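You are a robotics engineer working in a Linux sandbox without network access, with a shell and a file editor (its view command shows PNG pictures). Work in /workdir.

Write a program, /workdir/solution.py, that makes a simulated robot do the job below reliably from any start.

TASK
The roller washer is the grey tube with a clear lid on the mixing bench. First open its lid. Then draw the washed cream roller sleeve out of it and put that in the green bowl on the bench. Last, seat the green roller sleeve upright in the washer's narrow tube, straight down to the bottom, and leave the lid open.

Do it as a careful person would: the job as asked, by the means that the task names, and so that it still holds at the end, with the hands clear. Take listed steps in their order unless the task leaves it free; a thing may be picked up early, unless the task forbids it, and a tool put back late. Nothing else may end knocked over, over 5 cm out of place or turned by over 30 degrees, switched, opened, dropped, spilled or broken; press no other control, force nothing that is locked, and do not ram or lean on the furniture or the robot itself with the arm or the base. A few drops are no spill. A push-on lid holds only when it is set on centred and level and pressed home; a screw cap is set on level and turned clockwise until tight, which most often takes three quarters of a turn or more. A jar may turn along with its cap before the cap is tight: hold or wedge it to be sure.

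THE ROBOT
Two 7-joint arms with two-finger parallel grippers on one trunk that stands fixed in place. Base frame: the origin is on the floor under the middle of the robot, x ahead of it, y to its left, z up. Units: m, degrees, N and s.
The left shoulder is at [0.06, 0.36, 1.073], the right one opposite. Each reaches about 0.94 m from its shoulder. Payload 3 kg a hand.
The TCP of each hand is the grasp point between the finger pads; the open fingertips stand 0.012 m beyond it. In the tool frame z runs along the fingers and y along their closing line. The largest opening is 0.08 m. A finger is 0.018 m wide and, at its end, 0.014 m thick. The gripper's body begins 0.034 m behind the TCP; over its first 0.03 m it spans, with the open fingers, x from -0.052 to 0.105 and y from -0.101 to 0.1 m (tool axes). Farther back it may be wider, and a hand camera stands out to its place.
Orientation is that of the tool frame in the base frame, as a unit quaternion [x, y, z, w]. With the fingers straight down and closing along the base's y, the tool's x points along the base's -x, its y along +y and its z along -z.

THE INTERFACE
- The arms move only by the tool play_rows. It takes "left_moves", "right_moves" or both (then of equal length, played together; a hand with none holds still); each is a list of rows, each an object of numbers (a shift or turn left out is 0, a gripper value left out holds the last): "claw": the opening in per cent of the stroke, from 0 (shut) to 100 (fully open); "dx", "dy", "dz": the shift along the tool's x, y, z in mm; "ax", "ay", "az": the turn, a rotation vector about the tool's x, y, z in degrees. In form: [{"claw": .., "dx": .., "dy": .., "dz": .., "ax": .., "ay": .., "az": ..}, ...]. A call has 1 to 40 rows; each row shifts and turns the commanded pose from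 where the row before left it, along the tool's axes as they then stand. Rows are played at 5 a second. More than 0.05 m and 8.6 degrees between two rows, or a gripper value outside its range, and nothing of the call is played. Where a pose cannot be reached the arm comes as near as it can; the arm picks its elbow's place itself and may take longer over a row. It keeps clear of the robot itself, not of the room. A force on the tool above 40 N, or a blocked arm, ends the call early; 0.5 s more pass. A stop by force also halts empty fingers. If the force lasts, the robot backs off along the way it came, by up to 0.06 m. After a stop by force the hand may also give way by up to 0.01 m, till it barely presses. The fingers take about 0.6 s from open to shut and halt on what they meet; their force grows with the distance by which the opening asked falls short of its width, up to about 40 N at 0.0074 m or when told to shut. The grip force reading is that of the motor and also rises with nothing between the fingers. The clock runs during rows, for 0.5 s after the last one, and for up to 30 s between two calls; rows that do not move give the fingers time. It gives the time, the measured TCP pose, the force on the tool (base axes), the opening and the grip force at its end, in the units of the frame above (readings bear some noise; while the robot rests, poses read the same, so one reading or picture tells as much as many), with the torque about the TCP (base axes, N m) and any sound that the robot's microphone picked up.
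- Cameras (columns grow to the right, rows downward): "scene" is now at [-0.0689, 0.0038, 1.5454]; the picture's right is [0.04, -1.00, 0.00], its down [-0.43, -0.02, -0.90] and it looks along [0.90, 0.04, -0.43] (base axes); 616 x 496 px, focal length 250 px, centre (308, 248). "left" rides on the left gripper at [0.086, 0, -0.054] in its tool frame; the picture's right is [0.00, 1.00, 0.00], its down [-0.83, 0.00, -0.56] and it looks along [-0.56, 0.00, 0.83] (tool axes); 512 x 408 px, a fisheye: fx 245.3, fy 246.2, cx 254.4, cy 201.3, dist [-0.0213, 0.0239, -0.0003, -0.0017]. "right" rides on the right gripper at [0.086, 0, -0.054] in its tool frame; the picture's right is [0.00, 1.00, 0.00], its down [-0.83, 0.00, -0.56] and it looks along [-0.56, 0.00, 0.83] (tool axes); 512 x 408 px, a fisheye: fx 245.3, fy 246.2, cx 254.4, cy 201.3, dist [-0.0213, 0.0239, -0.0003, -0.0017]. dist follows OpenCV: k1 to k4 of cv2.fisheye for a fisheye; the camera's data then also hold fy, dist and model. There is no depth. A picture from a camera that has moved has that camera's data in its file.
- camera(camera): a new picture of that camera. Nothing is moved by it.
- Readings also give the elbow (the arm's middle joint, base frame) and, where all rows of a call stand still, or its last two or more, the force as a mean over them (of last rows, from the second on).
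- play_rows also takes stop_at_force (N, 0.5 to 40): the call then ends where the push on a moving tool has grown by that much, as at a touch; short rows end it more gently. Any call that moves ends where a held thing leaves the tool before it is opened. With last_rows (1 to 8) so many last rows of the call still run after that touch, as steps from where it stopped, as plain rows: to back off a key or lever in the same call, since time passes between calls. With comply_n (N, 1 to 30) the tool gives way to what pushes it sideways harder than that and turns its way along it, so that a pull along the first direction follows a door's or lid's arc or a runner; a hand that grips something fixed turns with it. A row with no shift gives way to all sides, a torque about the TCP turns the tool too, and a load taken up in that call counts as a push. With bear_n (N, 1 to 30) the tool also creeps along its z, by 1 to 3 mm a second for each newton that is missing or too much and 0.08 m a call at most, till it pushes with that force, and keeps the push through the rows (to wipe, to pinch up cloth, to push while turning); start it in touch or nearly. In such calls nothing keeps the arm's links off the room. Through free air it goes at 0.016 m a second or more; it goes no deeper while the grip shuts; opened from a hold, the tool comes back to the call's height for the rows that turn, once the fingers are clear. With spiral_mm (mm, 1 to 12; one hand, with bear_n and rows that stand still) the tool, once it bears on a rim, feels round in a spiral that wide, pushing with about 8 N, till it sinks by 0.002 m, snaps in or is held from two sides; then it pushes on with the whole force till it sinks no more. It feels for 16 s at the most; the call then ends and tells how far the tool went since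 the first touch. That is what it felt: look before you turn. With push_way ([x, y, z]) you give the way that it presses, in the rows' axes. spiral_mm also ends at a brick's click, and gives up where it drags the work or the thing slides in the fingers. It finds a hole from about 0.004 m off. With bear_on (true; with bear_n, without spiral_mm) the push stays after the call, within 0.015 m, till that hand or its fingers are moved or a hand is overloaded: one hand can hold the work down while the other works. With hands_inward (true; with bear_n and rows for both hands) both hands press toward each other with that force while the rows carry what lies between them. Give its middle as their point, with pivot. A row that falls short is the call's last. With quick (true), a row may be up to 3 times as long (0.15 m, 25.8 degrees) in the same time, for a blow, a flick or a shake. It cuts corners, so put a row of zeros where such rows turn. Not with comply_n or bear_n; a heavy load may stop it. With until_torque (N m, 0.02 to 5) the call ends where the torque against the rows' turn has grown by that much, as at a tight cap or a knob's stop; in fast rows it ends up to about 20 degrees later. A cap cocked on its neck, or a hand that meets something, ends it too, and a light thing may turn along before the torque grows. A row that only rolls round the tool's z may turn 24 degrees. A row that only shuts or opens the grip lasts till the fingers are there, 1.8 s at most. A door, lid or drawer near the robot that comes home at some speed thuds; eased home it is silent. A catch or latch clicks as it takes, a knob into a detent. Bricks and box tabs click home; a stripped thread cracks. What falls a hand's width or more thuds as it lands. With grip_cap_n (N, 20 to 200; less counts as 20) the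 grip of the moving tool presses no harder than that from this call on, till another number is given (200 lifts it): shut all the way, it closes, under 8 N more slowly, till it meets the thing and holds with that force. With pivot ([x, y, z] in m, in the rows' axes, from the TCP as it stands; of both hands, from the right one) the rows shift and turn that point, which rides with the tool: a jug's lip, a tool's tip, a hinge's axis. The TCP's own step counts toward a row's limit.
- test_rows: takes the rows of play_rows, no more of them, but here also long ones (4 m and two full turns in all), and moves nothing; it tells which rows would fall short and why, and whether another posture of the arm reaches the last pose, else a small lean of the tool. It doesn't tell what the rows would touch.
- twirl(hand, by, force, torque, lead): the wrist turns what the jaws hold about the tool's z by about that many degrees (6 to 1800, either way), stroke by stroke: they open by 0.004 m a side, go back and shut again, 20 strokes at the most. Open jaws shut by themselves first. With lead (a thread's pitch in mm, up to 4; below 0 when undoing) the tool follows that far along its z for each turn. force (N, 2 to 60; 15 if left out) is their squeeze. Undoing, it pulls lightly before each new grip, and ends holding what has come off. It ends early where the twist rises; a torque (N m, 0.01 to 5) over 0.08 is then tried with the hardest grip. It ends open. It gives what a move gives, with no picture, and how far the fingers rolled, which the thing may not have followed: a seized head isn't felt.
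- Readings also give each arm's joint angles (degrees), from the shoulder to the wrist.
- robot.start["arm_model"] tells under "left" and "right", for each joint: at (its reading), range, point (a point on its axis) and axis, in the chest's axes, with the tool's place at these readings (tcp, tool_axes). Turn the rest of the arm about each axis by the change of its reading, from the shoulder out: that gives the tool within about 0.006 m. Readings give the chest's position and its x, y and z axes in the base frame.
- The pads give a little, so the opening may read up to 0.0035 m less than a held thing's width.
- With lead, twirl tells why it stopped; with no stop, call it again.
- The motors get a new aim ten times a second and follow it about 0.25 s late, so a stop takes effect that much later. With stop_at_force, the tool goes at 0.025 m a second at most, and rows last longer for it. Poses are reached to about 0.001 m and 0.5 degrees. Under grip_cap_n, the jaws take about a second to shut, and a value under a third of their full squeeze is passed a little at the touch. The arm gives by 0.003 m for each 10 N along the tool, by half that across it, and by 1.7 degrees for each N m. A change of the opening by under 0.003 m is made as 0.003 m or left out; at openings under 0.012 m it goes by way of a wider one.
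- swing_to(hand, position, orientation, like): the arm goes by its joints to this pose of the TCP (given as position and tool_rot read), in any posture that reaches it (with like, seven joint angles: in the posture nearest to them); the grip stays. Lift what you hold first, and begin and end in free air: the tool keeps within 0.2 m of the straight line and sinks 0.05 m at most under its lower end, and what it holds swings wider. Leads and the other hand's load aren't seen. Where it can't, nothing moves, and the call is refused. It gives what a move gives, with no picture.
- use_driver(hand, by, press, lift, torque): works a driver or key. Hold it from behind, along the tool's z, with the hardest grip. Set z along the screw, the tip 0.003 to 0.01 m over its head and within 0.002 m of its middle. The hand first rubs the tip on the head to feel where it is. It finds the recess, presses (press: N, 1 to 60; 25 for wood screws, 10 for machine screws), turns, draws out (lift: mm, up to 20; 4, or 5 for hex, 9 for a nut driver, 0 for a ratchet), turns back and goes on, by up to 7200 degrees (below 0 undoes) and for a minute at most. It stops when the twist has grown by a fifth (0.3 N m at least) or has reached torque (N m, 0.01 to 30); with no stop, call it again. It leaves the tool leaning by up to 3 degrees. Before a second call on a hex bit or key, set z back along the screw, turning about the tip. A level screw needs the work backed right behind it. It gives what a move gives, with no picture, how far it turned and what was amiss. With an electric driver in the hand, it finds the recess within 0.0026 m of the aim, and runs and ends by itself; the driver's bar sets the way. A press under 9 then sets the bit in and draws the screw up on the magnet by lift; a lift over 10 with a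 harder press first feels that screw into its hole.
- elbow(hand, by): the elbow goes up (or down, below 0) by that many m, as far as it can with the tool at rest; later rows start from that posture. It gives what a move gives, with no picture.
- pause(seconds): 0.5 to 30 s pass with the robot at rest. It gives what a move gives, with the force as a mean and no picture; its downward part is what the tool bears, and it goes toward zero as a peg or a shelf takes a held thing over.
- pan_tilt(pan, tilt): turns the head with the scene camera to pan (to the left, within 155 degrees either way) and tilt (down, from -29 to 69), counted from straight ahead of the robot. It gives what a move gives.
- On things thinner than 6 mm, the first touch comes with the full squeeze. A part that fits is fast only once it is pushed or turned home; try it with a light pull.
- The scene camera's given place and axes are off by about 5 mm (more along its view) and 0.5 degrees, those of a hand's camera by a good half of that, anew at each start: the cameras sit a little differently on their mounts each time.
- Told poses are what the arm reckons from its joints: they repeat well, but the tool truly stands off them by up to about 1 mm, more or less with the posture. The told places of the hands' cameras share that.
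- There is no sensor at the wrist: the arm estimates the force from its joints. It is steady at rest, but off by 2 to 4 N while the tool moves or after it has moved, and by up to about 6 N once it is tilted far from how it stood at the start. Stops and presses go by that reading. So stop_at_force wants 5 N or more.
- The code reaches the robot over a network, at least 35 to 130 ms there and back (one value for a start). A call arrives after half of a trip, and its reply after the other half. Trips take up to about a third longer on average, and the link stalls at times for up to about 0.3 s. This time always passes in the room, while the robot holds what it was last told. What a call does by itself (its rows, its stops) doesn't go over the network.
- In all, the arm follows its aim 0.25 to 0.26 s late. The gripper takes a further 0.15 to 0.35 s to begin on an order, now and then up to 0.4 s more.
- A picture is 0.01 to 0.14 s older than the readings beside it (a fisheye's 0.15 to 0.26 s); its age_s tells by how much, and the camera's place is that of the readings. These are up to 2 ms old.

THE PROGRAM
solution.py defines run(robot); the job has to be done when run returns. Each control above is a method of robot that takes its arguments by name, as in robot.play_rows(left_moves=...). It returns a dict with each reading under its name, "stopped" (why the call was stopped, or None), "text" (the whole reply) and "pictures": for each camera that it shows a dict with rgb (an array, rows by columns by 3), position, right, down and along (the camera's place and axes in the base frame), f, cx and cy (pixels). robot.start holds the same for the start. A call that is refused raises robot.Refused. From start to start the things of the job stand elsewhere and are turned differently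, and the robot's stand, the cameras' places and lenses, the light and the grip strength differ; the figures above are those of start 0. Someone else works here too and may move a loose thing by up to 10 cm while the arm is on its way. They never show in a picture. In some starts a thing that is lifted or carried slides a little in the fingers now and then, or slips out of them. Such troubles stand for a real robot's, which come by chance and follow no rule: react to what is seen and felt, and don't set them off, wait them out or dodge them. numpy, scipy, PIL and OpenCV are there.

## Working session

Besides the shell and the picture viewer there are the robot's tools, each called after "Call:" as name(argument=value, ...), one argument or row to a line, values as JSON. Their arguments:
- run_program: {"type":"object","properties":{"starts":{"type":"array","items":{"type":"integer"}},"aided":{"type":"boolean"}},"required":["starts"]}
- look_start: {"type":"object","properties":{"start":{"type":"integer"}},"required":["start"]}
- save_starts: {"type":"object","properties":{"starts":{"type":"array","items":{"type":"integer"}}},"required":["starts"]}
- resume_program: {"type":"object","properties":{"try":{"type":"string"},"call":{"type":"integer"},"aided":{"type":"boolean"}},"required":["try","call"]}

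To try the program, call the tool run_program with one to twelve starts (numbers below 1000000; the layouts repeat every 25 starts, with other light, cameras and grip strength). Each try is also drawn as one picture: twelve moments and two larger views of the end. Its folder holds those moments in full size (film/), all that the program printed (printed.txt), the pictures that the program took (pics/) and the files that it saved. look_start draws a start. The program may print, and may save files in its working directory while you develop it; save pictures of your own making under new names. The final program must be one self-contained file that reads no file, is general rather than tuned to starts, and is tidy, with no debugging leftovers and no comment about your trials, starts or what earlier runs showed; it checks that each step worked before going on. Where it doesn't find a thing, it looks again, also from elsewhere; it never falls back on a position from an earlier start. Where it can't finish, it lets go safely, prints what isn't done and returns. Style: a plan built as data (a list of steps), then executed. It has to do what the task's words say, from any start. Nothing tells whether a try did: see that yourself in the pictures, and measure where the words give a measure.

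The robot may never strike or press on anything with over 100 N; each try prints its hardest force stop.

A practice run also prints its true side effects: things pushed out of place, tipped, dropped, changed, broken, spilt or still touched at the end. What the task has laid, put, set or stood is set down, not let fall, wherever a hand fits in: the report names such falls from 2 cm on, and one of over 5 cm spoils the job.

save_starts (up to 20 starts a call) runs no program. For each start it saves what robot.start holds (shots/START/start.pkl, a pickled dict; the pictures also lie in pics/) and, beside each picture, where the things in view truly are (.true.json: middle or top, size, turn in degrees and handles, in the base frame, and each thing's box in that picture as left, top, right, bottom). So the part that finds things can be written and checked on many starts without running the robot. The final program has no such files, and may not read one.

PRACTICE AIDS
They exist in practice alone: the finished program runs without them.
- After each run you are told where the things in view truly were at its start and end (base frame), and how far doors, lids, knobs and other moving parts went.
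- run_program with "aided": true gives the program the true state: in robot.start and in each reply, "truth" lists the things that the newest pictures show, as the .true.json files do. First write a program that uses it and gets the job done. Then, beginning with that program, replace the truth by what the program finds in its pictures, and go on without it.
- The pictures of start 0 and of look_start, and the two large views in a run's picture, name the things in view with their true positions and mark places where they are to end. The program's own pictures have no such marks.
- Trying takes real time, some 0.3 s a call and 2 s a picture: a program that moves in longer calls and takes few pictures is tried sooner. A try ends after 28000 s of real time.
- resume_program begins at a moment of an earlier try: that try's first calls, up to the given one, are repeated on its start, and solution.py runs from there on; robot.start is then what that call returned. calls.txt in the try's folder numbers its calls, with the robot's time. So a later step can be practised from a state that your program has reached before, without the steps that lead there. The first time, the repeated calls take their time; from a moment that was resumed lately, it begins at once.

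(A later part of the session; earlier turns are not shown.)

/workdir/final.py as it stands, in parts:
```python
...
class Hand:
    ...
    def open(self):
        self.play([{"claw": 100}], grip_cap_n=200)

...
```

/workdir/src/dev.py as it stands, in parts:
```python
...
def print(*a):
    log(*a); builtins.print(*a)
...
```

Call:
run_program(
  starts=[120,121,123,124,126,129,131,133,135,138,143,147],
)

```text
start 120: the program ran to its end; ended at 126 s after 73 calls; force stops 0; side effects: none; picture: runs/018_start120/film.png
truly, at the start (base frame, m): roller washer lid middle [0.773, -0.21, 0.977], turned to -0.0 degrees (shut 0.0, open 120.0); used roller sleeve middle [0.78, -0.21, 0.916], turned 90.0 degrees; plaster bowl middle [0.795, -0.001, 0.863], turned 2.0 degrees; used roller sleeve middle [0.649, -0.262, 0.88], turned 156.0 degrees; water doser stopcock middle [0.882, 0.03, 1.171], turned to -0.0 degrees (shut 0.0, open 90.0); water doser amount dial middle [0.832, 0.265, 1.205], turned to 0.0 degrees (shut 0.0, open 180.0); roller washer water valve middle [0.743, -0.125, 0.917], turned to -0.0 degrees (shut 0.0, open 90.0)
truly, at the end (base frame, m): roller washer lid middle [0.897, -0.21, 0.973], turned to 118.1 degrees (shut 0.0, open 120.0); used roller sleeve middle [0.795, -0.002, 0.884], turned 114.0 degrees; plaster bowl middle [0.795, -0.001, 0.863], turned 2.0 degrees; used roller sleeve middle [0.777, -0.21, 0.916], turned 180.0 degrees; roller washer tube top [0.78, -0.21, 0.856], turned -90.0 degrees; water doser amount dial middle [0.832, 0.265, 1.205], turned to 0.0 degrees (shut 0.0, open 180.0)
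truly, parts that move: roller washer lid turns from 0 (shut) to 120 (open) degrees: -0 at the start, -0 to 118.1 on the way, 118.1 at the end; water doser stopcock turns from 0 (shut) to 90 (open) degrees: -0 at the start, -0 to -0 on the way, -0 at the end; water doser amount dial turns from 0 (shut) to 180 (open) degrees: 0 at the start, 0 to 0 on the way, 0 at the end; roller washer water valve turns from 0 (shut) to 90 (open) degrees: -0 at the start, -0 to -0 on the way, -0 at the end; roller washer flow wheel turns from 0 (shut) to 360 (open) degrees: 0 at the start, 0 to 0 on the way, 0 at the end
Done: the cream sleeve is in the bowl, the green one in the tube, the lid open.

start 121: the program ran to its end; ended at 134 s after 74 calls; force stops 0; side effects: none; picture: runs/018_start121/film.png
truly, at the start (base frame, m): roller washer lid middle [0.774, -0.21, 0.977], turned to -0.0 degrees (shut 0.0, open 120.0); used roller sleeve middle [0.78, -0.21, 0.916], turned 90.0 degrees; plaster bowl middle [0.702, -0.02, 0.863], turned 90.0 degrees; used roller sleeve middle [0.642, -0.181, 0.88], turned 37.0 degrees; water doser start button middle [0.836, 0.095, 1.22], slid to -0.0 (shut 0.0, open 0.004); water doser amount dial middle [0.832, 0.265, 1.205], turned to 0.0 degrees (shut 0.0, open 180.0); water doser stopcock middle [0.882, 0.03, 1.171], turned to -0.0 degrees (shut 0.0, open 90.0)
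truly, at the end (base frame, m): roller washer lid middle [0.897, -0.21, 0.973], turned to 118.0 degrees (shut 0.0, open 120.0); used roller sleeve middle [0.702, -0.02, 0.884], turned 84.0 degrees; plaster bowl middle [0.702, -0.02, 0.863], turned 90.0 degrees; used roller sleeve middle [0.778, -0.209, 0.916], turned 54.0 degrees; roller washer tube top [0.78, -0.21, 0.856], turned -90.0 degrees; water doser amount dial middle [0.832, 0.265, 1.205], turned to 0.0 degrees (shut 0.0, open 180.0)
truly, parts that move: roller washer lid turns from 0 (shut) to 120 (open) degrees: -0 at the start, -0 to 118 on the way, 118 at the end; water doser start button slides from 0 (shut) to 4 (open) mm: -0 at the start, -0 to -0 on the way, -0 at the end; water doser amount dial turns from 0 (shut) to 180 (open) degrees: 0 at the start, 0 to 0 on the way, 0 at the end; water doser stopcock turns from 0 (shut) to 90 (open) degrees: -0 at the start, -0 to -0 on the way, -0 at the end; roller washer water valve turns from 0 (shut) to 90 (open) degrees: -0 at the start, -0 to -0 on the way, -0 at the end; roller washer flow wheel turns from 0 (shut) to 360 (open) degrees: 0 at the start, 0 to 0 on the way, 0 at the end
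Done: the cream sleeve is in the bowl, the green one in the tube, the lid open.

start 123: the program ran to its end; ended at 126 s after 73 calls; force stops 0; side effects: none; picture: runs/018_start123/film.png
truly, at the start (base frame, m): roller washer lid middle [0.773, -0.26, 0.977], turned to -0.0 degrees (shut 0.0, open 120.0); used roller sleeve middle [0.788, -0.263, 0.916], turned 14.0 degrees; plaster bowl middle [0.669, -0.057, 0.863], turned 88.0 degrees; used roller sleeve middle [0.601, -0.17, 0.88], turned -86.0 degrees; water doser start button middle [0.836, 0.045, 1.22], slid to -0.0 (shut 0.0, open 0.004); water doser amount dial middle [0.832, 0.215, 1.205], turned to 0.0 degrees (shut 0.0, open 180.0); roller washer water valve middle [0.743, -0.175, 0.917], turned to -0.0 degrees (shut 0.0, open 90.0); water doser stopcock middle [0.882, -0.02, 1.171], turned to -0.0 degrees (shut 0.0, open 90.0)
truly, at the end (base frame, m): roller washer lid middle [0.897, -0.26, 0.972], turned to 118.5 degrees (shut 0.0, open 120.0); used roller sleeve middle [0.67, -0.059, 0.884], turned 42.0 degrees; plaster bowl middle [0.669, -0.057, 0.863], turned 88.0 degrees; used roller sleeve middle [0.779, -0.259, 0.916], turned -75.0 degrees; roller washer tube top [0.78, -0.26, 0.856], turned -90.0 degrees
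truly, parts that move: roller washer lid turns from 0 (shut) to 120 (open) degrees: -0 at the start, -0 to 118.5 on the way, 118.5 at the end; water doser start button slides from 0 (shut) to 4 (open) mm: -0 at the start, -0 to -0 on the way, -0 at the end; water doser amount dial turns from 0 (shut) to 180 (open) degrees: 0 at the start, 0 to 0 on the way, 0 at the end; roller washer water valve turns from 0 (shut) to 90 (open) degrees: -0 at the start, -0 to -0 on the way, -0 at the end; water doser stopcock turns from 0 (shut) to 90 (open) degrees: -0 at the start, -0 to -0 on the way, -0 at the end; roller washer flow wheel turns from 0 (shut) to 360 (open) degrees: 0 at the start, 0 to 0 on the way, 0 at the end
Done: the cream sleeve is in the bowl, the green one in the tube, the lid open.

start 124: the program ran to its end; ended at 144 s after 83 calls; force stops 0; side effects: none; picture: runs/018_start124/film.png
truly, at the start (base frame, m): roller washer lid middle [0.773, -0.16, 0.977], turned to -0.0 degrees (shut 0.0, open 120.0); used roller sleeve middle [0.78, -0.16, 0.916], turned 90.0 degrees; plaster bowl middle [0.737, 0.05, 0.863], turned 90.0 degrees; used roller sleeve middle [0.618, 0.023, 0.88], turned 45.0 degrees; water doser start button middle [0.836, 0.145, 1.22], slid to -0.0 (shut 0.0, open 0.004); water doser amount dial middle [0.832, 0.315, 1.205], turned to 0.0 degrees (shut 0.0, open 180.0); water doser stopcock middle [0.882, 0.08, 1.171], turned to -0.0 degrees (shut 0.0, open 90.0); roller washer water valve middle [0.743, -0.075, 0.917], turned to -0.0 degrees (shut 0.0, open 90.0)
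truly, at the end (base frame, m): roller washer lid middle [0.896, -0.16, 0.975], turned to 116.5 degrees (shut 0.0, open 120.0); used roller sleeve middle [0.737, 0.051, 0.884], turned 130.0 degrees; plaster bowl middle [0.737, 0.05, 0.863], turned 90.0 degrees; used roller sleeve middle [0.778, -0.162, 0.916], turned 5.0 degrees; roller washer tube top [0.78, -0.16, 0.856], turned -90.0 degrees; water doser amount dial middle [0.832, 0.315, 1.205], turned to 0.0 degrees (shut 0.0, open 180.0)
truly, parts that move: roller washer lid turns from 0 (shut) to 120 (open) degrees: -0 at the start, -0 to 116.5 on the way, 116.5 at the end; water doser start button slides from 0 (shut) to 4 (open) mm: -0 at the start, -0 to -0 on the way, -0 at the end; water doser amount dial turns from 0 (shut) to 180 (open) degrees: 0 at the start, 0 to 0 on the way, 0 at the end; water doser stopcock turns from 0 (shut) to 90 (open) degrees: -0 at the start, -0 to -0 on the way, -0 at the end; roller washer water valve turns from 0 (shut) to 90 (open) degrees: -0 at the start, -0 to -0 on the way, -0 at the end; roller washer flow wheel turns from 0 (shut) to 360 (open) degrees: 0 at the start, 0 to 0 on the way, 0 at the end
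Trouble while trying to put the cream sleeve in the bowl: the fingers lost their hold.
Done: the cream sleeve is in the bowl, the green one in the tube, the lid open.

start 126: the program ran to its end; ended at 146 s after 85 calls; force stops 0; side effects: none; picture: runs/018_start126/film.png
truly, at the start (base frame, m): roller washer lid middle [0.774, -0.16, 0.977], turned to -0.0 degrees (shut 0.0, open 120.0); used roller sleeve middle [0.78, -0.16, 0.916], turned 90.0 degrees; plaster bowl middle [0.779, 0.044, 0.863], turned -106.0 degrees; used roller sleeve middle [0.661, -0.277, 0.88], turned -85.0 degrees; water doser start button middle [0.836, 0.145, 1.22], slid to -0.0 (shut 0.0, open 0.004); water doser amount dial middle [0.832, 0.315, 1.205], turned to 0.0 degrees (shut 0.0, open 180.0); water doser stopcock middle [0.882, 0.08, 1.171], turned to -0.0 degrees (shut 0.0, open 90.0); roller washer water valve middle [0.743, -0.075, 0.917], turned to -0.0 degrees (shut 0.0, open 90.0)
truly, at the end (base frame, m): roller washer lid middle [0.896, -0.16, 0.974], turned to 117.1 degrees (shut 0.0, open 120.0); used roller sleeve middle [0.778, 0.046, 0.884], turned 131.0 degrees; plaster bowl middle [0.779, 0.044, 0.863], turned -106.0 degrees; used roller sleeve middle [0.78, -0.161, 0.916], turned -61.0 degrees; roller washer tube top [0.78, -0.16, 0.856], turned -90.0 degrees; water doser amount dial middle [0.832, 0.315, 1.205], turned to 0.0 degrees (shut 0.0, open 180.0)
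truly, parts that move: roller washer lid turns from 0 (shut) to 120 (open) degrees: -0 at the start, -0 to 117.1 on the way, 117.1 at the end; water doser start button slides from 0 (shut) to 4 (open) mm: -0 at the start, -0 to -0 on the way, -0 at the end; water doser amount dial turns from 0 (shut) to 180 (open) degrees: 0 at the start, 0 to 0 on the way, 0 at the end; water doser stopcock turns from 0 (shut) to 90 (open) degrees: -0 at the start, -0 to -0 on the way, -0 at the end; roller washer water valve turns from 0 (shut) to 90 (open) degrees: -0 at the start, -0 to -0 on the way, -0 at the end; roller washer flow wheel turns from 0 (shut) to 360 (open) degrees: 0 at the start, 0 to 0 on the way, 0 at the end
Trouble while trying to seat the green sleeve in the tube: the fingers lost their hold.
Done: the cream sleeve is in the bowl, the green one in the tube, the lid open.

start 129: the program ran to its end; ended at 126 s after 74 calls; force stops 0; side effects: none; picture: runs/018_start129/film.png
truly, at the start (base frame, m): roller washer lid middle [0.773, -0.16, 0.977], turned to -0.0 degrees (shut 0.0, open 120.0); used roller sleeve middle [0.78, -0.16, 0.916], turned 90.0 degrees; plaster bowl middle [0.646, 0.017, 0.863], turned 118.0 degrees; used roller sleeve middle [0.671, -0.134, 0.88], turned 164.0 degrees; water doser amount dial middle [0.832, 0.315, 1.205], turned to 0.0 degrees (shut 0.0, open 180.0); water doser stopcock middle [0.882, 0.08, 1.171], turned to -0.0 degrees (shut 0.0, open 90.0); roller washer water valve middle [0.743, -0.075, 0.917], turned to -0.0 degrees (shut 0.0, open 90.0)
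truly, at the end (base frame, m): roller washer lid middle [0.896, -0.16, 0.974], turned to 117.0 degrees (shut 0.0, open 120.0); used roller sleeve middle [0.648, 0.017, 0.884], turned 127.0 degrees; plaster bowl middle [0.646, 0.017, 0.863], turned 118.0 degrees; used roller sleeve middle [0.779, -0.16, 0.916], turned 159.0 degrees; roller washer tube top [0.78, -0.16, 0.856], turned -90.0 degrees; water doser amount dial middle [0.832, 0.315, 1.205], turned to 0.0 degrees (shut 0.0, open 180.0)
truly, parts that move: roller washer lid turns from 0 (shut) to 120 (open) degrees: -0 at the start, -0 to 117 on the way, 117 at the end; water doser amount dial turns from 0 (shut) to 180 (open) degrees: 0 at the start, 0 to 0 on the way, 0 at the end; water doser stopcock turns from 0 (shut) to 90 (open) degrees: -0 at the start, -0 to -0 on the way, -0 at the end; roller washer water valve turns from 0 (shut) to 90 (open) degrees: -0 at the start, -0 to -0 on the way, -0 at the end; roller washer flow wheel turns from 0 (shut) to 360 (open) degrees: 0 at the start, 0 to 0 on the way, 0 at the end; water doser start button slides from 0 (shut) to 4 (open) mm: -0 at the start, -0 to -0 on the way, -0 at the end
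Done: the cream sleeve is in the bowl, the green one in the tube, the lid open.

start 131: the program ran to its end; ended at 145 s after 76 calls; force stops 0; side effects: none; picture: runs/018_start131/film.png
truly, at the start (base frame, m): roller washer lid middle [0.773, -0.21, 0.977], turned to -0.0 degrees (shut 0.0, open 120.0); used roller sleeve middle [0.78, -0.21, 0.916], turned 90.0 degrees; plaster bowl middle [0.906, -0.001, 0.863], turned 9.0 degrees; used roller sleeve middle [0.652, -0.178, 0.88], turned 161.0 degrees; water doser amount dial middle [0.832, 0.265, 1.205], turned to 0.0 degrees (shut 0.0, open 180.0); water doser stopcock middle [0.882, 0.03, 1.171], turned to -0.0 degrees (shut 0.0, open 90.0); roller washer water valve middle [0.743, -0.125, 0.917], turned to -0.0 degrees (shut 0.0, open 90.0)
truly, at the end (base frame, m): roller washer lid middle [0.896, -0.21, 0.974], turned to 117.2 degrees (shut 0.0, open 120.0); used roller sleeve middle [0.905, -0.002, 0.884], turned 111.0 degrees; plaster bowl middle [0.906, -0.001, 0.863], turned 9.0 degrees; used roller sleeve middle [0.778, -0.208, 0.916], turned 177.0 degrees; roller washer tube top [0.78, -0.21, 0.856], turned -90.0 degrees; water doser amount dial middle [0.832, 0.265, 1.205], turned to 0.0 degrees (shut 0.0, open 180.0)
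truly, parts that move: roller washer lid turns from 0 (shut) to 120 (open) degrees: -0 at the start, -0 to 117.2 on the way, 117.2 at the end; water doser amount dial turns from 0 (shut) to 180 (open) degrees: 0 at the start, 0 to 0 on the way, 0 at the end; water doser stopcock turns from 0 (shut) to 90 (open) degrees: -0 at the start, -0 to -0 on the way, -0 at the end; roller washer water valve turns from 0 (shut) to 90 (open) degrees: -0 at the start, -0 to -0 on the way, -0 at the end; roller washer flow wheel turns from 0 (shut) to 360 (open) degrees: 0 at the start, 0 to 0 on the way, 0 at the end
Done: the cream sleeve is in the bowl, the green one in the tube, the lid open.

start 133: the program ran to its end; ended at 130 s after 71 calls; force stops 0; side effects: none; picture: runs/018_start133/film.png
truly, at the start (base frame, m): roller washer lid middle [0.773, 0.14, 0.977], turned to -0.0 degrees (shut 0.0, open 120.0); used roller sleeve middle [0.769, 0.146, 0.916], turned 97.0 degrees; plaster bowl middle [0.727, 0.33, 0.863], turned 168.0 degrees; used roller sleeve middle [0.672, 0.139, 0.88], turned -39.0 degrees; water doser start button middle [0.836, 0.445, 1.22], slid to -0.0 (shut 0.0, open 0.004); water doser amount dial middle [0.832, 0.615, 1.205], turned to 0.0 degrees (shut 0.0, open 180.0); water doser stopcock middle [0.882, 0.38, 1.171], turned to -0.0 degrees (shut 0.0, open 90.0)
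truly, at the end (base frame, m): roller washer lid middle [0.896, 0.14, 0.974], turned to 117.3 degrees (shut 0.0, open 120.0); used roller sleeve middle [0.726, 0.329, 0.884], turned 143.0 degrees; plaster bowl middle [0.727, 0.33, 0.863], turned 168.0 degrees; used roller sleeve middle [0.778, 0.14, 0.916], turned -56.0 degrees; roller washer tube top [0.78, 0.14, 0.856], turned -90.0 degrees; filling spatula middle [0.408, -0.763, 1.208], turned -92.0 degrees; filling spatula middle [0.493, -0.757, 1.208], turned -91.0 degrees; water doser start button middle [0.836, 0.445, 1.22], slid to -0.0 (shut 0.0, open 0.004)
truly, parts that move: roller washer lid turns from 0 (shut) to 120 (open) degrees: -0 at the start, -0 to 117.3 on the way, 117.3 at the end; water doser start button slides from 0 (shut) to 4 (open) mm: -0 at the start, -0 to -0 on the way, -0 at the end; water doser amount dial turns from 0 (shut) to 180 (open) degrees: 0 at the start, 0 to 0 on the way, 0 at the end; water doser stopcock turns from 0 (shut) to 90 (open) degrees: -0 at the start, -0 to -0 on the way, -0 at the end; roller washer water valve turns from 0 (shut) to 90 (open) degrees: -0 at the start, -0 to -0 on the way, -0 at the end; roller washer flow wheel turns from 0 (shut) to 360 (open) degrees: 0 at the start, 0 to 0 on the way, 0 at the end
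Done: the cream sleeve is in the bowl, the green one in the tube, the lid open.

start 135: the program ran to its end; ended at 130 s after 73 calls; force stops 0; side effects: none; picture: runs/018_start135/film.png
truly, at the start (base frame, m): roller washer lid middle [0.774, -0.16, 0.977], turned to -0.0 degrees (shut 0.0, open 120.0); used roller sleeve middle [0.78, -0.16, 0.916], turned 90.0 degrees; plaster bowl middle [0.893, 0.052, 0.863], turned 92.0 degrees; used roller sleeve middle [0.662, -0.024, 0.88], turned 69.0 degrees; water doser start button middle [0.836, 0.145, 1.22], slid to -0.0 (shut 0.0, open 0.004); water doser amount dial middle [0.832, 0.315, 1.205], turned to 0.0 degrees (shut 0.0, open 180.0); water doser stopcock middle [0.882, 0.08, 1.171], turned to -0.0 degrees (shut 0.0, open 90.0); roller washer water valve middle [0.743, -0.075, 0.917], turned to -0.0 degrees (shut 0.0, open 90.0); roller washer flow wheel middle [0.73, -0.16, 0.89], turned to 0.0 degrees (shut 0.0, open 360.0)
truly, at the end (base frame, m): roller washer lid middle [0.896, -0.16, 0.975], turned to 116.0 degrees (shut 0.0, open 120.0); used roller sleeve middle [0.893, 0.052, 0.884], turned 112.0 degrees; plaster bowl middle [0.893, 0.052, 0.863], turned 92.0 degrees; used roller sleeve middle [0.777, -0.16, 0.916], turned 46.0 degrees; roller washer tube top [0.78, -0.16, 0.856], turned -90.0 degrees; water doser amount dial middle [0.832, 0.315, 1.205], turned to 0.0 degrees (shut 0.0, open 180.0)
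truly, parts that move: roller washer lid turns from 0 (shut) to 120 (open) degrees: -0 at the start, -0 to 116 on the way, 116 at the end; water doser start button slides from 0 (shut) to 4 (open) mm: -0 at the start, -0 to -0 on the way, -0 at the end; water doser amount dial turns from 0 (shut) to 180 (open) degrees: 0 at the start, 0 to 0 on the way, 0 at the end; water doser stopcock turns from 0 (shut) to 90 (open) degrees: -0 at the start, -0 to -0 on the way, -0 at the end; roller washer water valve turns from 0 (shut) to 90 (open) degrees: -0 at the start, -0 to -0 on the way, -0 at the end; roller washer flow wheel turns from 0 (shut) to 360 (open) degrees: 0 at the start, 0 to 0 on the way, 0 at the end
Done: the cream sleeve is in the bowl, the green one in the tube, the lid open.

start 138: the program ran to its end; ended at 134 s after 72 calls; force stops 0; side effects: none; picture: runs/018_start138/film.png
truly, at the start (base frame, m): roller washer lid middle [0.773, 0.14, 0.977], turned to -0.0 degrees (shut 0.0, open 120.0); used roller sleeve middle [0.78, 0.14, 0.916], turned 90.0 degrees; plaster bowl middle [0.682, 0.337, 0.863], turned -104.0 degrees; used roller sleeve middle [0.65, 0.013, 0.88], turned -45.0 degrees; water doser stopcock middle [0.882, 0.38, 1.171], turned to -0.0 degrees (shut 0.0, open 90.0); roller washer water valve middle [0.743, 0.225, 0.917], turned to -0.0 degrees (shut 0.0, open 90.0); water doser amount dial middle [0.832, 0.615, 1.205], turned to 0.0 degrees (shut 0.0, open 180.0); roller washer flow wheel middle [0.729, 0.14, 0.89], turned to 0.0 degrees (shut 0.0, open 360.0)
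truly, at the end (base frame, m): roller washer lid middle [0.896, 0.14, 0.974], turned to 116.9 degrees (shut 0.0, open 120.0); used roller sleeve middle [0.681, 0.337, 0.884], turned 104.0 degrees; plaster bowl middle [0.682, 0.337, 0.863], turned -105.0 degrees; used roller sleeve middle [0.778, 0.14, 0.916], turned -31.0 degrees; roller washer tube top [0.78, 0.14, 0.856], turned -90.0 degrees; filling spatula middle [0.408, -0.763, 1.208], turned -92.0 degrees; filling spatula middle [0.493, -0.757, 1.208], turned -91.0 degrees; filling spatula middle [0.307, -0.768, 1.208], turned -92.0 degrees
truly, parts that move: roller washer lid turns from 0 (shut) to 120 (open) degrees: -0 at the start, -0 to 116.9 on the way, 116.9 at the end; water doser stopcock turns from 0 (shut) to 90 (open) degrees: -0 at the start, -0 to -0 on the way, -0 at the end; roller washer water valve turns from 0 (shut) to 90 (open) degrees: -0 at the start, -0 to -0 on the way, -0 at the end; water doser amount dial turns from 0 (shut) to 180 (open) degrees: 0 at the start, 0 to 0 on the way, 0 at the end; roller washer flow wheel turns from 0 (shut) to 360 (open) degrees: 0 at the start, 0 to 0 on the way, 0 at the end
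Done: the cream sleeve is in the bowl, the green one in the tube, the lid open.

start 143: the program ran to its end; ended at 132 s after 73 calls; force stops 0; side effects: none; picture: runs/018_start143/film.png
truly, at the start (base frame, m): roller washer lid middle [0.773, -0.16, 0.977], turned to -0.0 degrees (shut 0.0, open 120.0); used roller sleeve middle [0.78, -0.16, 0.916], turned 90.0 degrees; plaster bowl middle [0.737, 0.051, 0.863], turned 90.0 degrees; used roller sleeve middle [0.604, -0.264, 0.88], turned 96.0 degrees; water doser start button middle [0.836, 0.145, 1.22], slid to -0.0 (shut 0.0, open 0.004); water doser amount dial middle [0.832, 0.315, 1.205], turned to 0.0 degrees (shut 0.0, open 180.0); water doser stopcock middle [0.882, 0.08, 1.171], turned to -0.0 degrees (shut 0.0, open 90.0); roller washer flow wheel middle [0.729, -0.16, 0.89], turned to 0.0 degrees (shut 0.0, open 360.0); roller washer water valve middle [0.743, -0.075, 0.917], turned to -0.0 degrees (shut 0.0, open 90.0)
truly, at the end (base frame, m): roller washer lid middle [0.896, -0.16, 0.975], turned to 116.0 degrees (shut 0.0, open 120.0); used roller sleeve middle [0.736, 0.051, 0.884], turned 97.0 degrees; plaster bowl middle [0.737, 0.051, 0.863], turned 90.0 degrees; used roller sleeve middle [0.778, -0.16, 0.916], turned 123.0 degrees; roller washer tube top [0.78, -0.16, 0.856], turned -90.0 degrees; water doser amount dial middle [0.832, 0.315, 1.205], turned to 0.0 degrees (shut 0.0, open 180.0)
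truly, parts that move: roller washer lid turns from 0 (shut) to 120 (open) degrees: -0 at the start, -0 to 116 on the way, 116 at the end; water doser start button slides from 0 (shut) to 4 (open) mm: -0 at the start, -0 to -0 on the way, -0 at the end; water doser amount dial turns from 0 (shut) to 180 (open) degrees: 0 at the start, 0 to 0 on the way, 0 at the end; water doser stopcock turns from 0 (shut) to 90 (open) degrees: -0 at the start, -0 to -0 on the way, -0 at the end; roller washer flow wheel turns from 0 (shut) to 360 (open) degrees: 0 at the start, 0 to 0 on the way, 0 at the end; roller washer water valve turns from 0 (shut) to 90 (open) degrees: -0 at the start, -0 to -0 on the way, -0 at the end
Done: the cream sleeve is in the bowl, the green one in the tube, the lid open.

start 147: the program ran to its end; ended at 129 s after 74 calls; force stops 0; side effects: none; picture: runs/018_start147/film.png
truly, at the start (base frame, m): roller washer lid middle [0.773, -0.16, 0.977], turned to -0.0 degrees (shut 0.0, open 120.0); used roller sleeve middle [0.78, -0.16, 0.916], turned 90.0 degrees; plaster bowl middle [0.737, 0.053, 0.863], turned 90.0 degrees; used roller sleeve middle [0.62, 0.141, 0.88], turned -27.0 degrees; water doser start button middle [0.836, 0.145, 1.22], slid to -0.0 (shut 0.0, open 0.004); water doser amount dial middle [0.832, 0.315, 1.205], turned to 0.0 degrees (shut 0.0, open 180.0); water doser stopcock middle [0.882, 0.08, 1.171], turned to -0.0 degrees (shut 0.0, open 90.0)
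truly, at the end (base frame, m): roller washer lid middle [0.896, -0.16, 0.975], turned to 116.6 degrees (shut 0.0, open 120.0); used roller sleeve middle [0.738, 0.052, 0.884], turned 126.0 degrees; plaster bowl middle [0.737, 0.053, 0.863], turned 90.0 degrees; used roller sleeve middle [0.778, -0.159, 0.916], turned -64.0 degrees; roller washer tube top [0.78, -0.16, 0.856], turned -90.0 degrees; water doser amount dial middle [0.832, 0.315, 1.205], turned to 0.0 degrees (shut 0.0, open 180.0)
truly, parts that move: roller washer lid turns from 0 (shut) to 120 (open) degrees: -0 at the start, -0 to 116.6 on the way, 116.6 at the end; water doser start button slides from 0 (shut) to 4 (open) mm: -0 at the start, -0 to -0 on the way, -0 at the end; water doser amount dial turns from 0 (shut) to 180 (open) degrees: 0 at the start, 0 to 0 on the way, 0 at the end; water doser stopcock turns from 0 (shut) to 90 (open) degrees: -0 at the start, -0 to -0 on the way, -0 at the end; roller washer water valve turns from 0 (shut) to 90 (open) degrees: -0 at the start, -0 to -0 on the way, -0 at the end; roller washer flow wheel turns from 0 (shut) to 360 (open) degrees: 0 at the start, 0 to 0 on the way, 0 at the end
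Done: the cream sleeve is in the bowl, the green one in the tube, the lid open.
```

```bash
cd /workdir && cmp solution.py final.py && echo "solution.py is the clean build" && ls runs | tail -13 && ls runs/018_start124 && for s in 124 126; do echo "== $s"; cat runs/018_start$s/printed.txt; cut -c1-170 runs/018_start$s/calls.txt | sed -n '38,86p'; done
```

```text
solution.py is the clean build
017_start119
018_start120
018_start121
018_start123
018_start124
018_start126
018_start129
018_start131
018_start133
018_start135
018_start138
018_start143
018_start147
calls.txt
film
film.png
pics
printed.txt
solution.py
== 124
Trouble while trying to put the cream sleeve in the bowl: the fingers lost their hold.
Done: the cream sleeve is in the bowl, the green one in the tube, the lid open.
38 58.1 s camera
39 60.1 s play_rows
40 63.1 s play_rows
41 63.1 s camera
42 65.8 s play_rows
43 67.1 s play_rows
44 68.1 s pause
45 69.5 s play_rows
46 70.3 s play_rows
47 72.4 s pause
48 72.5 s camera
49 76.3 s play_rows
50 76.4 s camera
51 78.3 s play_rows
52 81.3 s play_rows
53 81.4 s camera
54 83.9 s play_rows
55 85.9 s play_rows
56 86.0 s camera
57 92.2 s play_rows
58 92.3 s camera
59 94.6 s play_rows
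60 99.4 s play_rows
61 100.6 s play_rows
62 102.0 s play_rows
63 102.1 s camera
64 106.3 s play_rows
65 106.4 s camera
66 108.4 s play_rows
67 111.4 s play_rows
68 111.5 s camera
69 115.2 s play_rows
70 117.8 s play_rows
71 117.8 s camera
72 123.6 s play_rows
73 123.7 s camera
74 125.8 s play_rows
75 130.7 s play_rows
76 131.9 s play_rows
77 133.3 s play_rows
78 133.4 s camera
79 136.9 s play_rows
80 137.0 s camera
81 137.9 s play_rows
82 140.5 s play_rows
83 143.6 s play_rows
== 126
Trouble while trying to seat the green sleeve in the tube: the fingers lost their hold.
Done: the cream sleeve is in the bowl, the green one in the tube, the lid open.
38 56.9 s camera
39 60.8 s play_rows
40 60.8 s camera
41 62.9 s play_rows
42 65.9 s play_rows
43 65.9 s camera
44 68.5 s play_rows
45 70.5 s play_rows
46 70.5 s camera
47 75.5 s play_rows
48 75.5 s camera
49 77.8 s play_rows
50 82.7 s play_rows
51 83.9 s play_rows
52 85.4 s play_rows
53 85.4 s camera
54 91.4 s play_rows
55 91.5 s camera
56 94.3 s play_rows
57 97.2 s play_rows
58 97.2 s camera
59 100.5 s play_rows
60 102.1 s play_rows
61 103.1 s pause
62 104.7 s play_rows
63 105.4 s play_rows
64 107.6 s pause
65 107.6 s camera
66 111.8 s play_rows
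67 111.9 s camera
68 114.7 s play_rows
69 117.7 s play_rows
70 117.7 s camera
71 120.8 s play_rows
72 123.3 s play_rows
73 123.3 s camera
74 127.3 s play_rows
75 127.3 s camera
76 129.3 s play_rows
77 134.1 s play_rows
78 135.3 s play_rows
79 136.6 s play_rows
80 136.7 s camera
81 139.7 s play_rows
82 139.7 s camera
83 140.5 s play_rows
84 142.9 s play_rows
85 145.9 s play_rows
```

View /workdir/runs/018_start124/film.png

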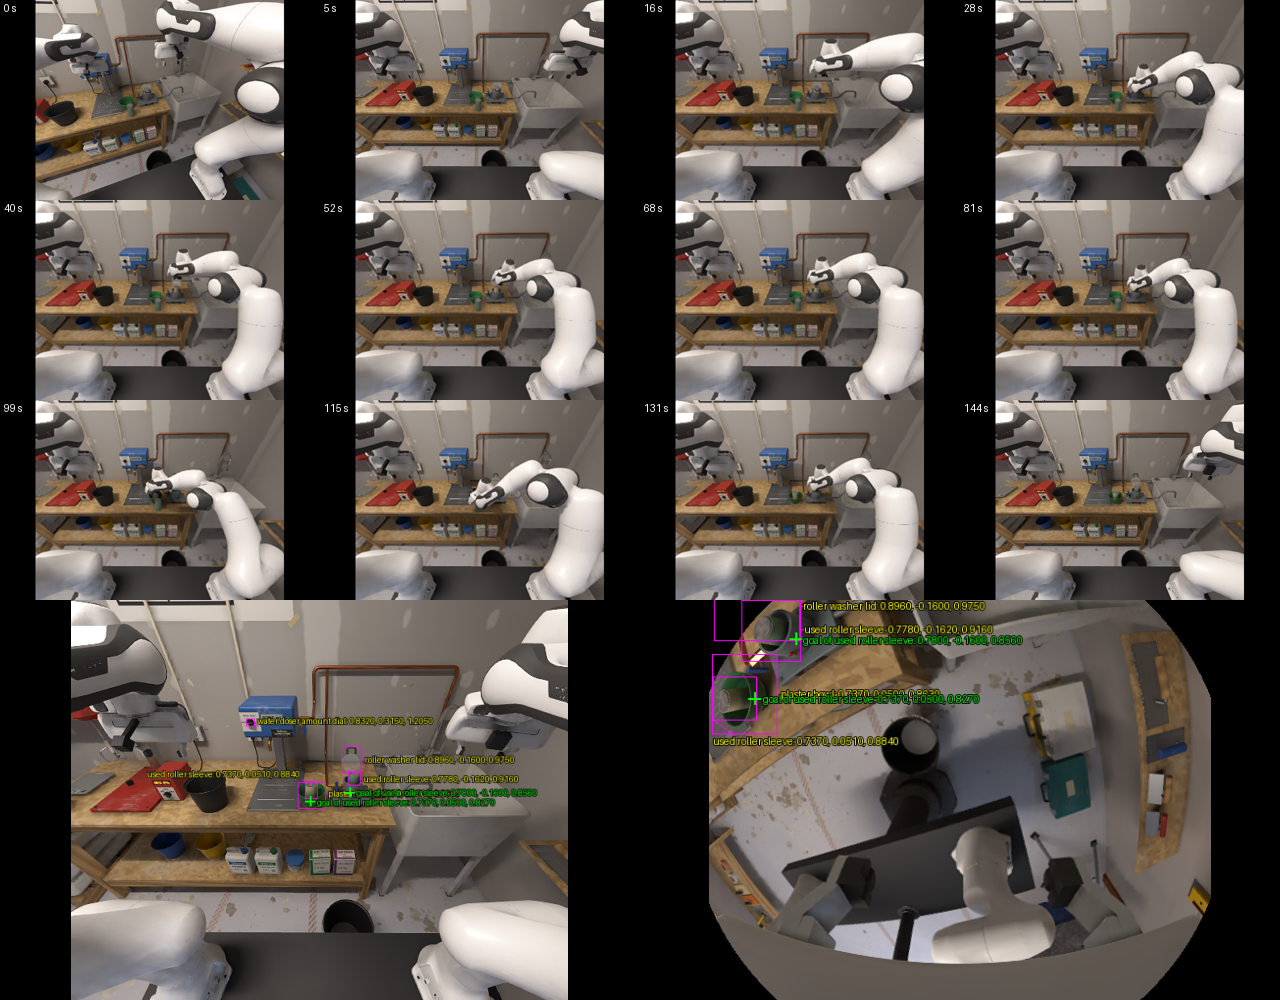

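View /workdir/runs/018_start126/film.png

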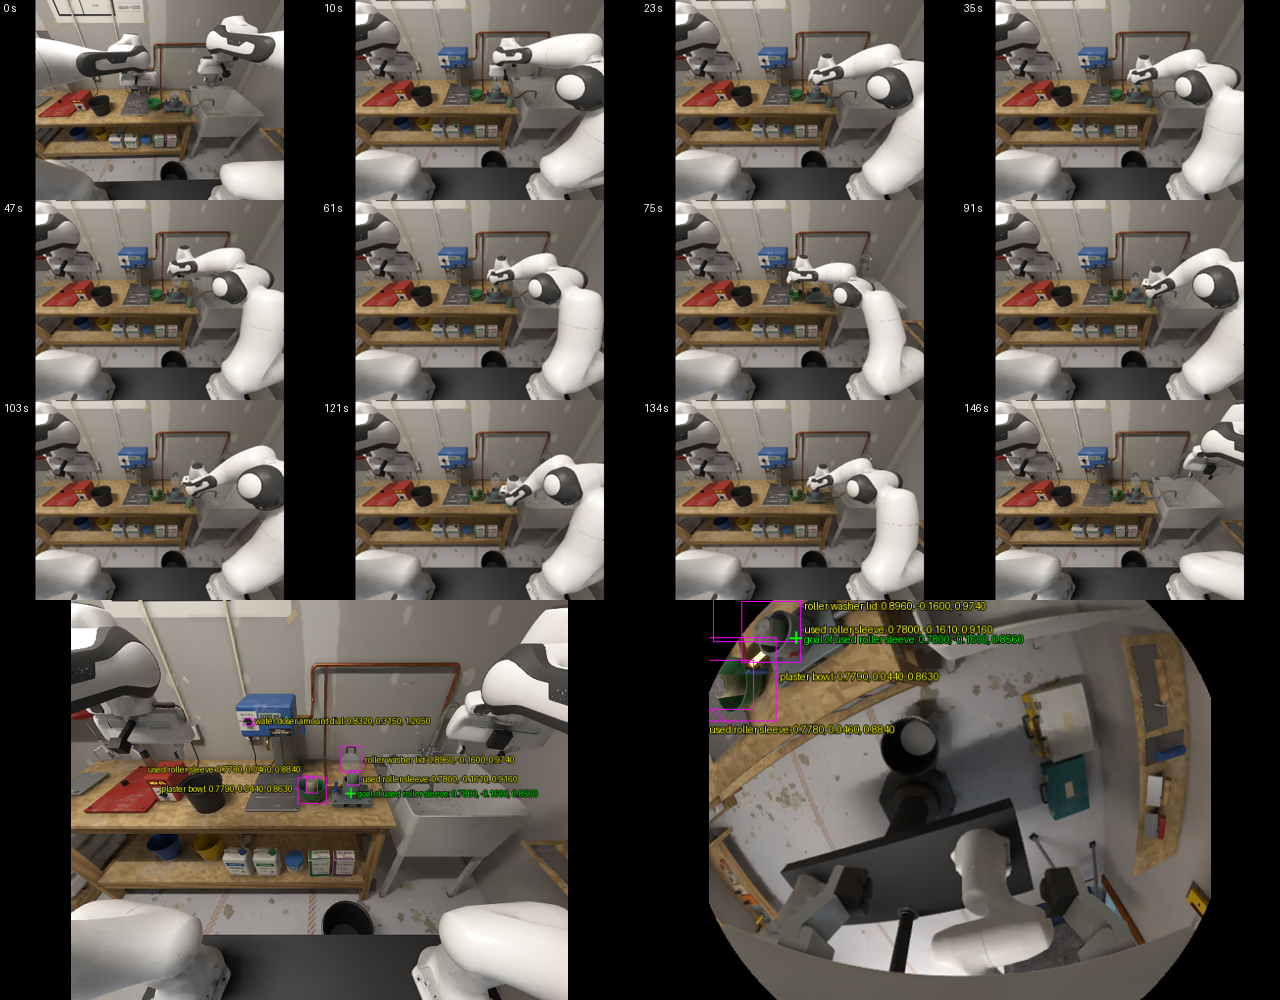

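```bash
cd /workdir && ls runs/018_start124/pics | head -60 | tr '\n' ' ' && python - <<'E'
import glob, cv2, numpy as np
tiles=[]
for d in sorted(glob.glob('runs/018_start*')):
    ps=sorted(p for p in glob.glob(d+'/pics/*.png') if 'scene' not in p)
    im=cv2.resize(cv2.imread(ps[-1]),(400,319))
    cv2.putText(im,d[-3:],(6,22),0,0.7,(0,255,255),2)
    tiles.append(im)
cv2.imwrite('v/end018.png',np.vstack([np.hstack(tiles[i:i+4]) for i in (0,4,8)]))
rows=[]
for s,calls in ((124,(41,48)),(126,(58,65))):
    d=f'runs/018_start{s}'
    cams=[int(l.split()[0]) for l in open(d+'/calls.txt') if l.split()[-1]=='camera']
    ps=sorted(p for p in glob.glob(d+'/pics/*.png') if not p.split('/')[-1].startswith('000'))
    print('\n',s,len(cams),len(ps))
    row=[]
    for c in calls:
        p=ps[cams.index(c)]; print(c,p)
        im=cv2.imread(p); cv2.putText(im,f'{s} call {c}',(6,22),0,0.7,(0,255,255),2); row.append(im)
    rows.append(np.hstack(row))
cv2.imwrite('v/slips018.png',np.vstack(rows))
E
```

```text
000_left.json 000_left.png 000_right.json 000_right.png 000_scene.json 000_scene.png 005_scene.json 005_scene.png 009_right.json 009_right.png 012_right.json 012_right.png 014_right.json 014_right.png 015_right.json 015_right.png 023_right.json 023_right.png 029_right.json 029_right.png 035_right.json 035_right.png 045_right.json 045_right.png 048_right.json 048_right.png 052_right.json 052_right.png 060_right.json 060_right.png 063_right.json 063_right.png 067_right.json 067_right.png 070_right.json 070_right.png 073_right.json 073_right.png 079_right.json 079_right.png 082_right.json 082_right.png 085_right.json 085_right.png 089_right.json 089_right.png 092_right.json 092_right.png 098_right.json 098_right.png 100_right.json 100_right.png 
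 124 23 23
41 runs/018_start124/pics/052_right.png
48 runs/018_start124/pics/060_right.png

 126 23 23
58 runs/018_start126/pics/072_right.png
65 runs/018_start126/pics/080_right.png
```

View /workdir/v/end018.png

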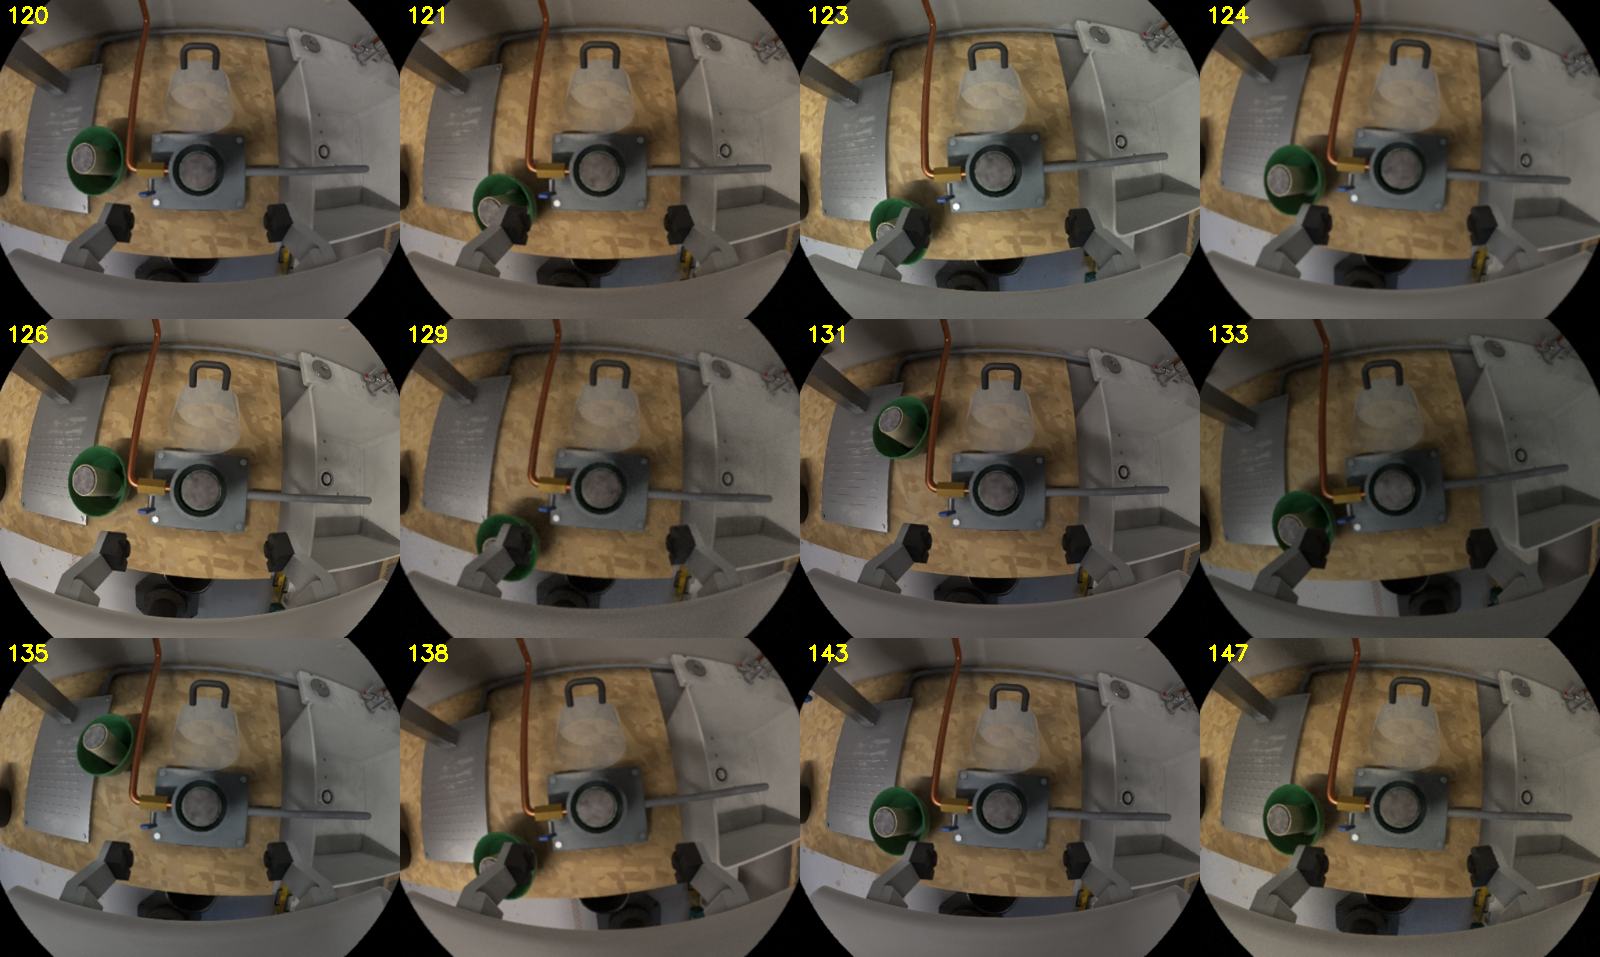

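View /workdir/v/slips018.png

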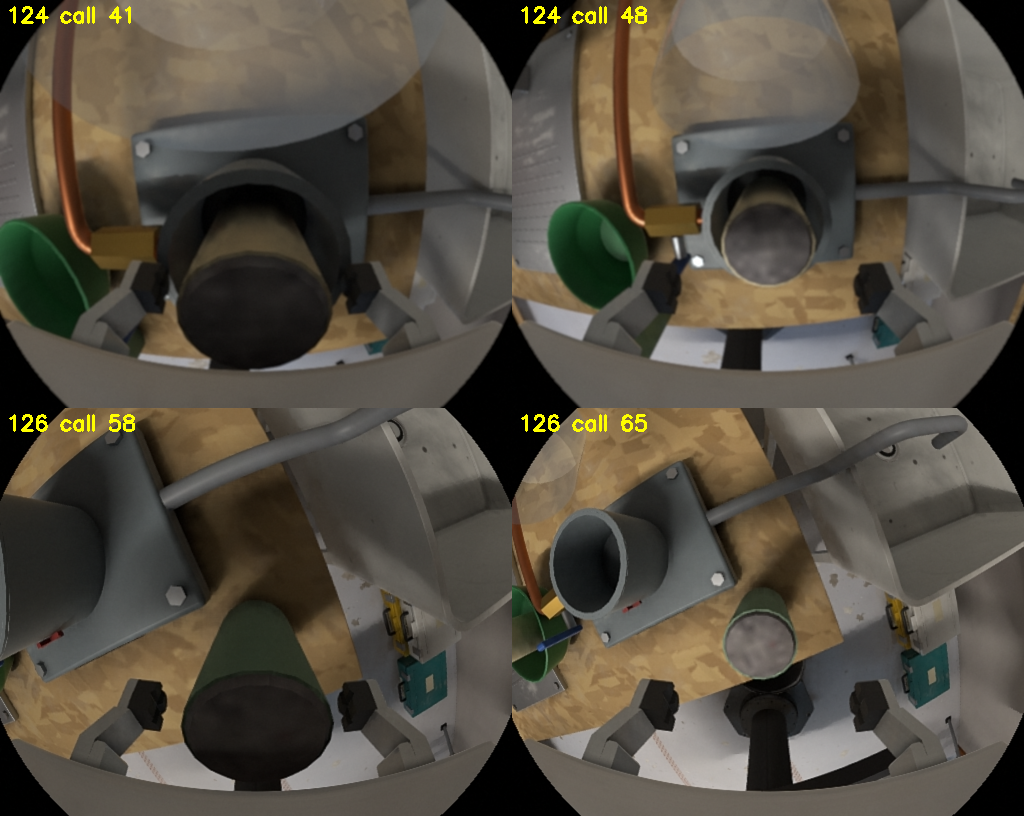

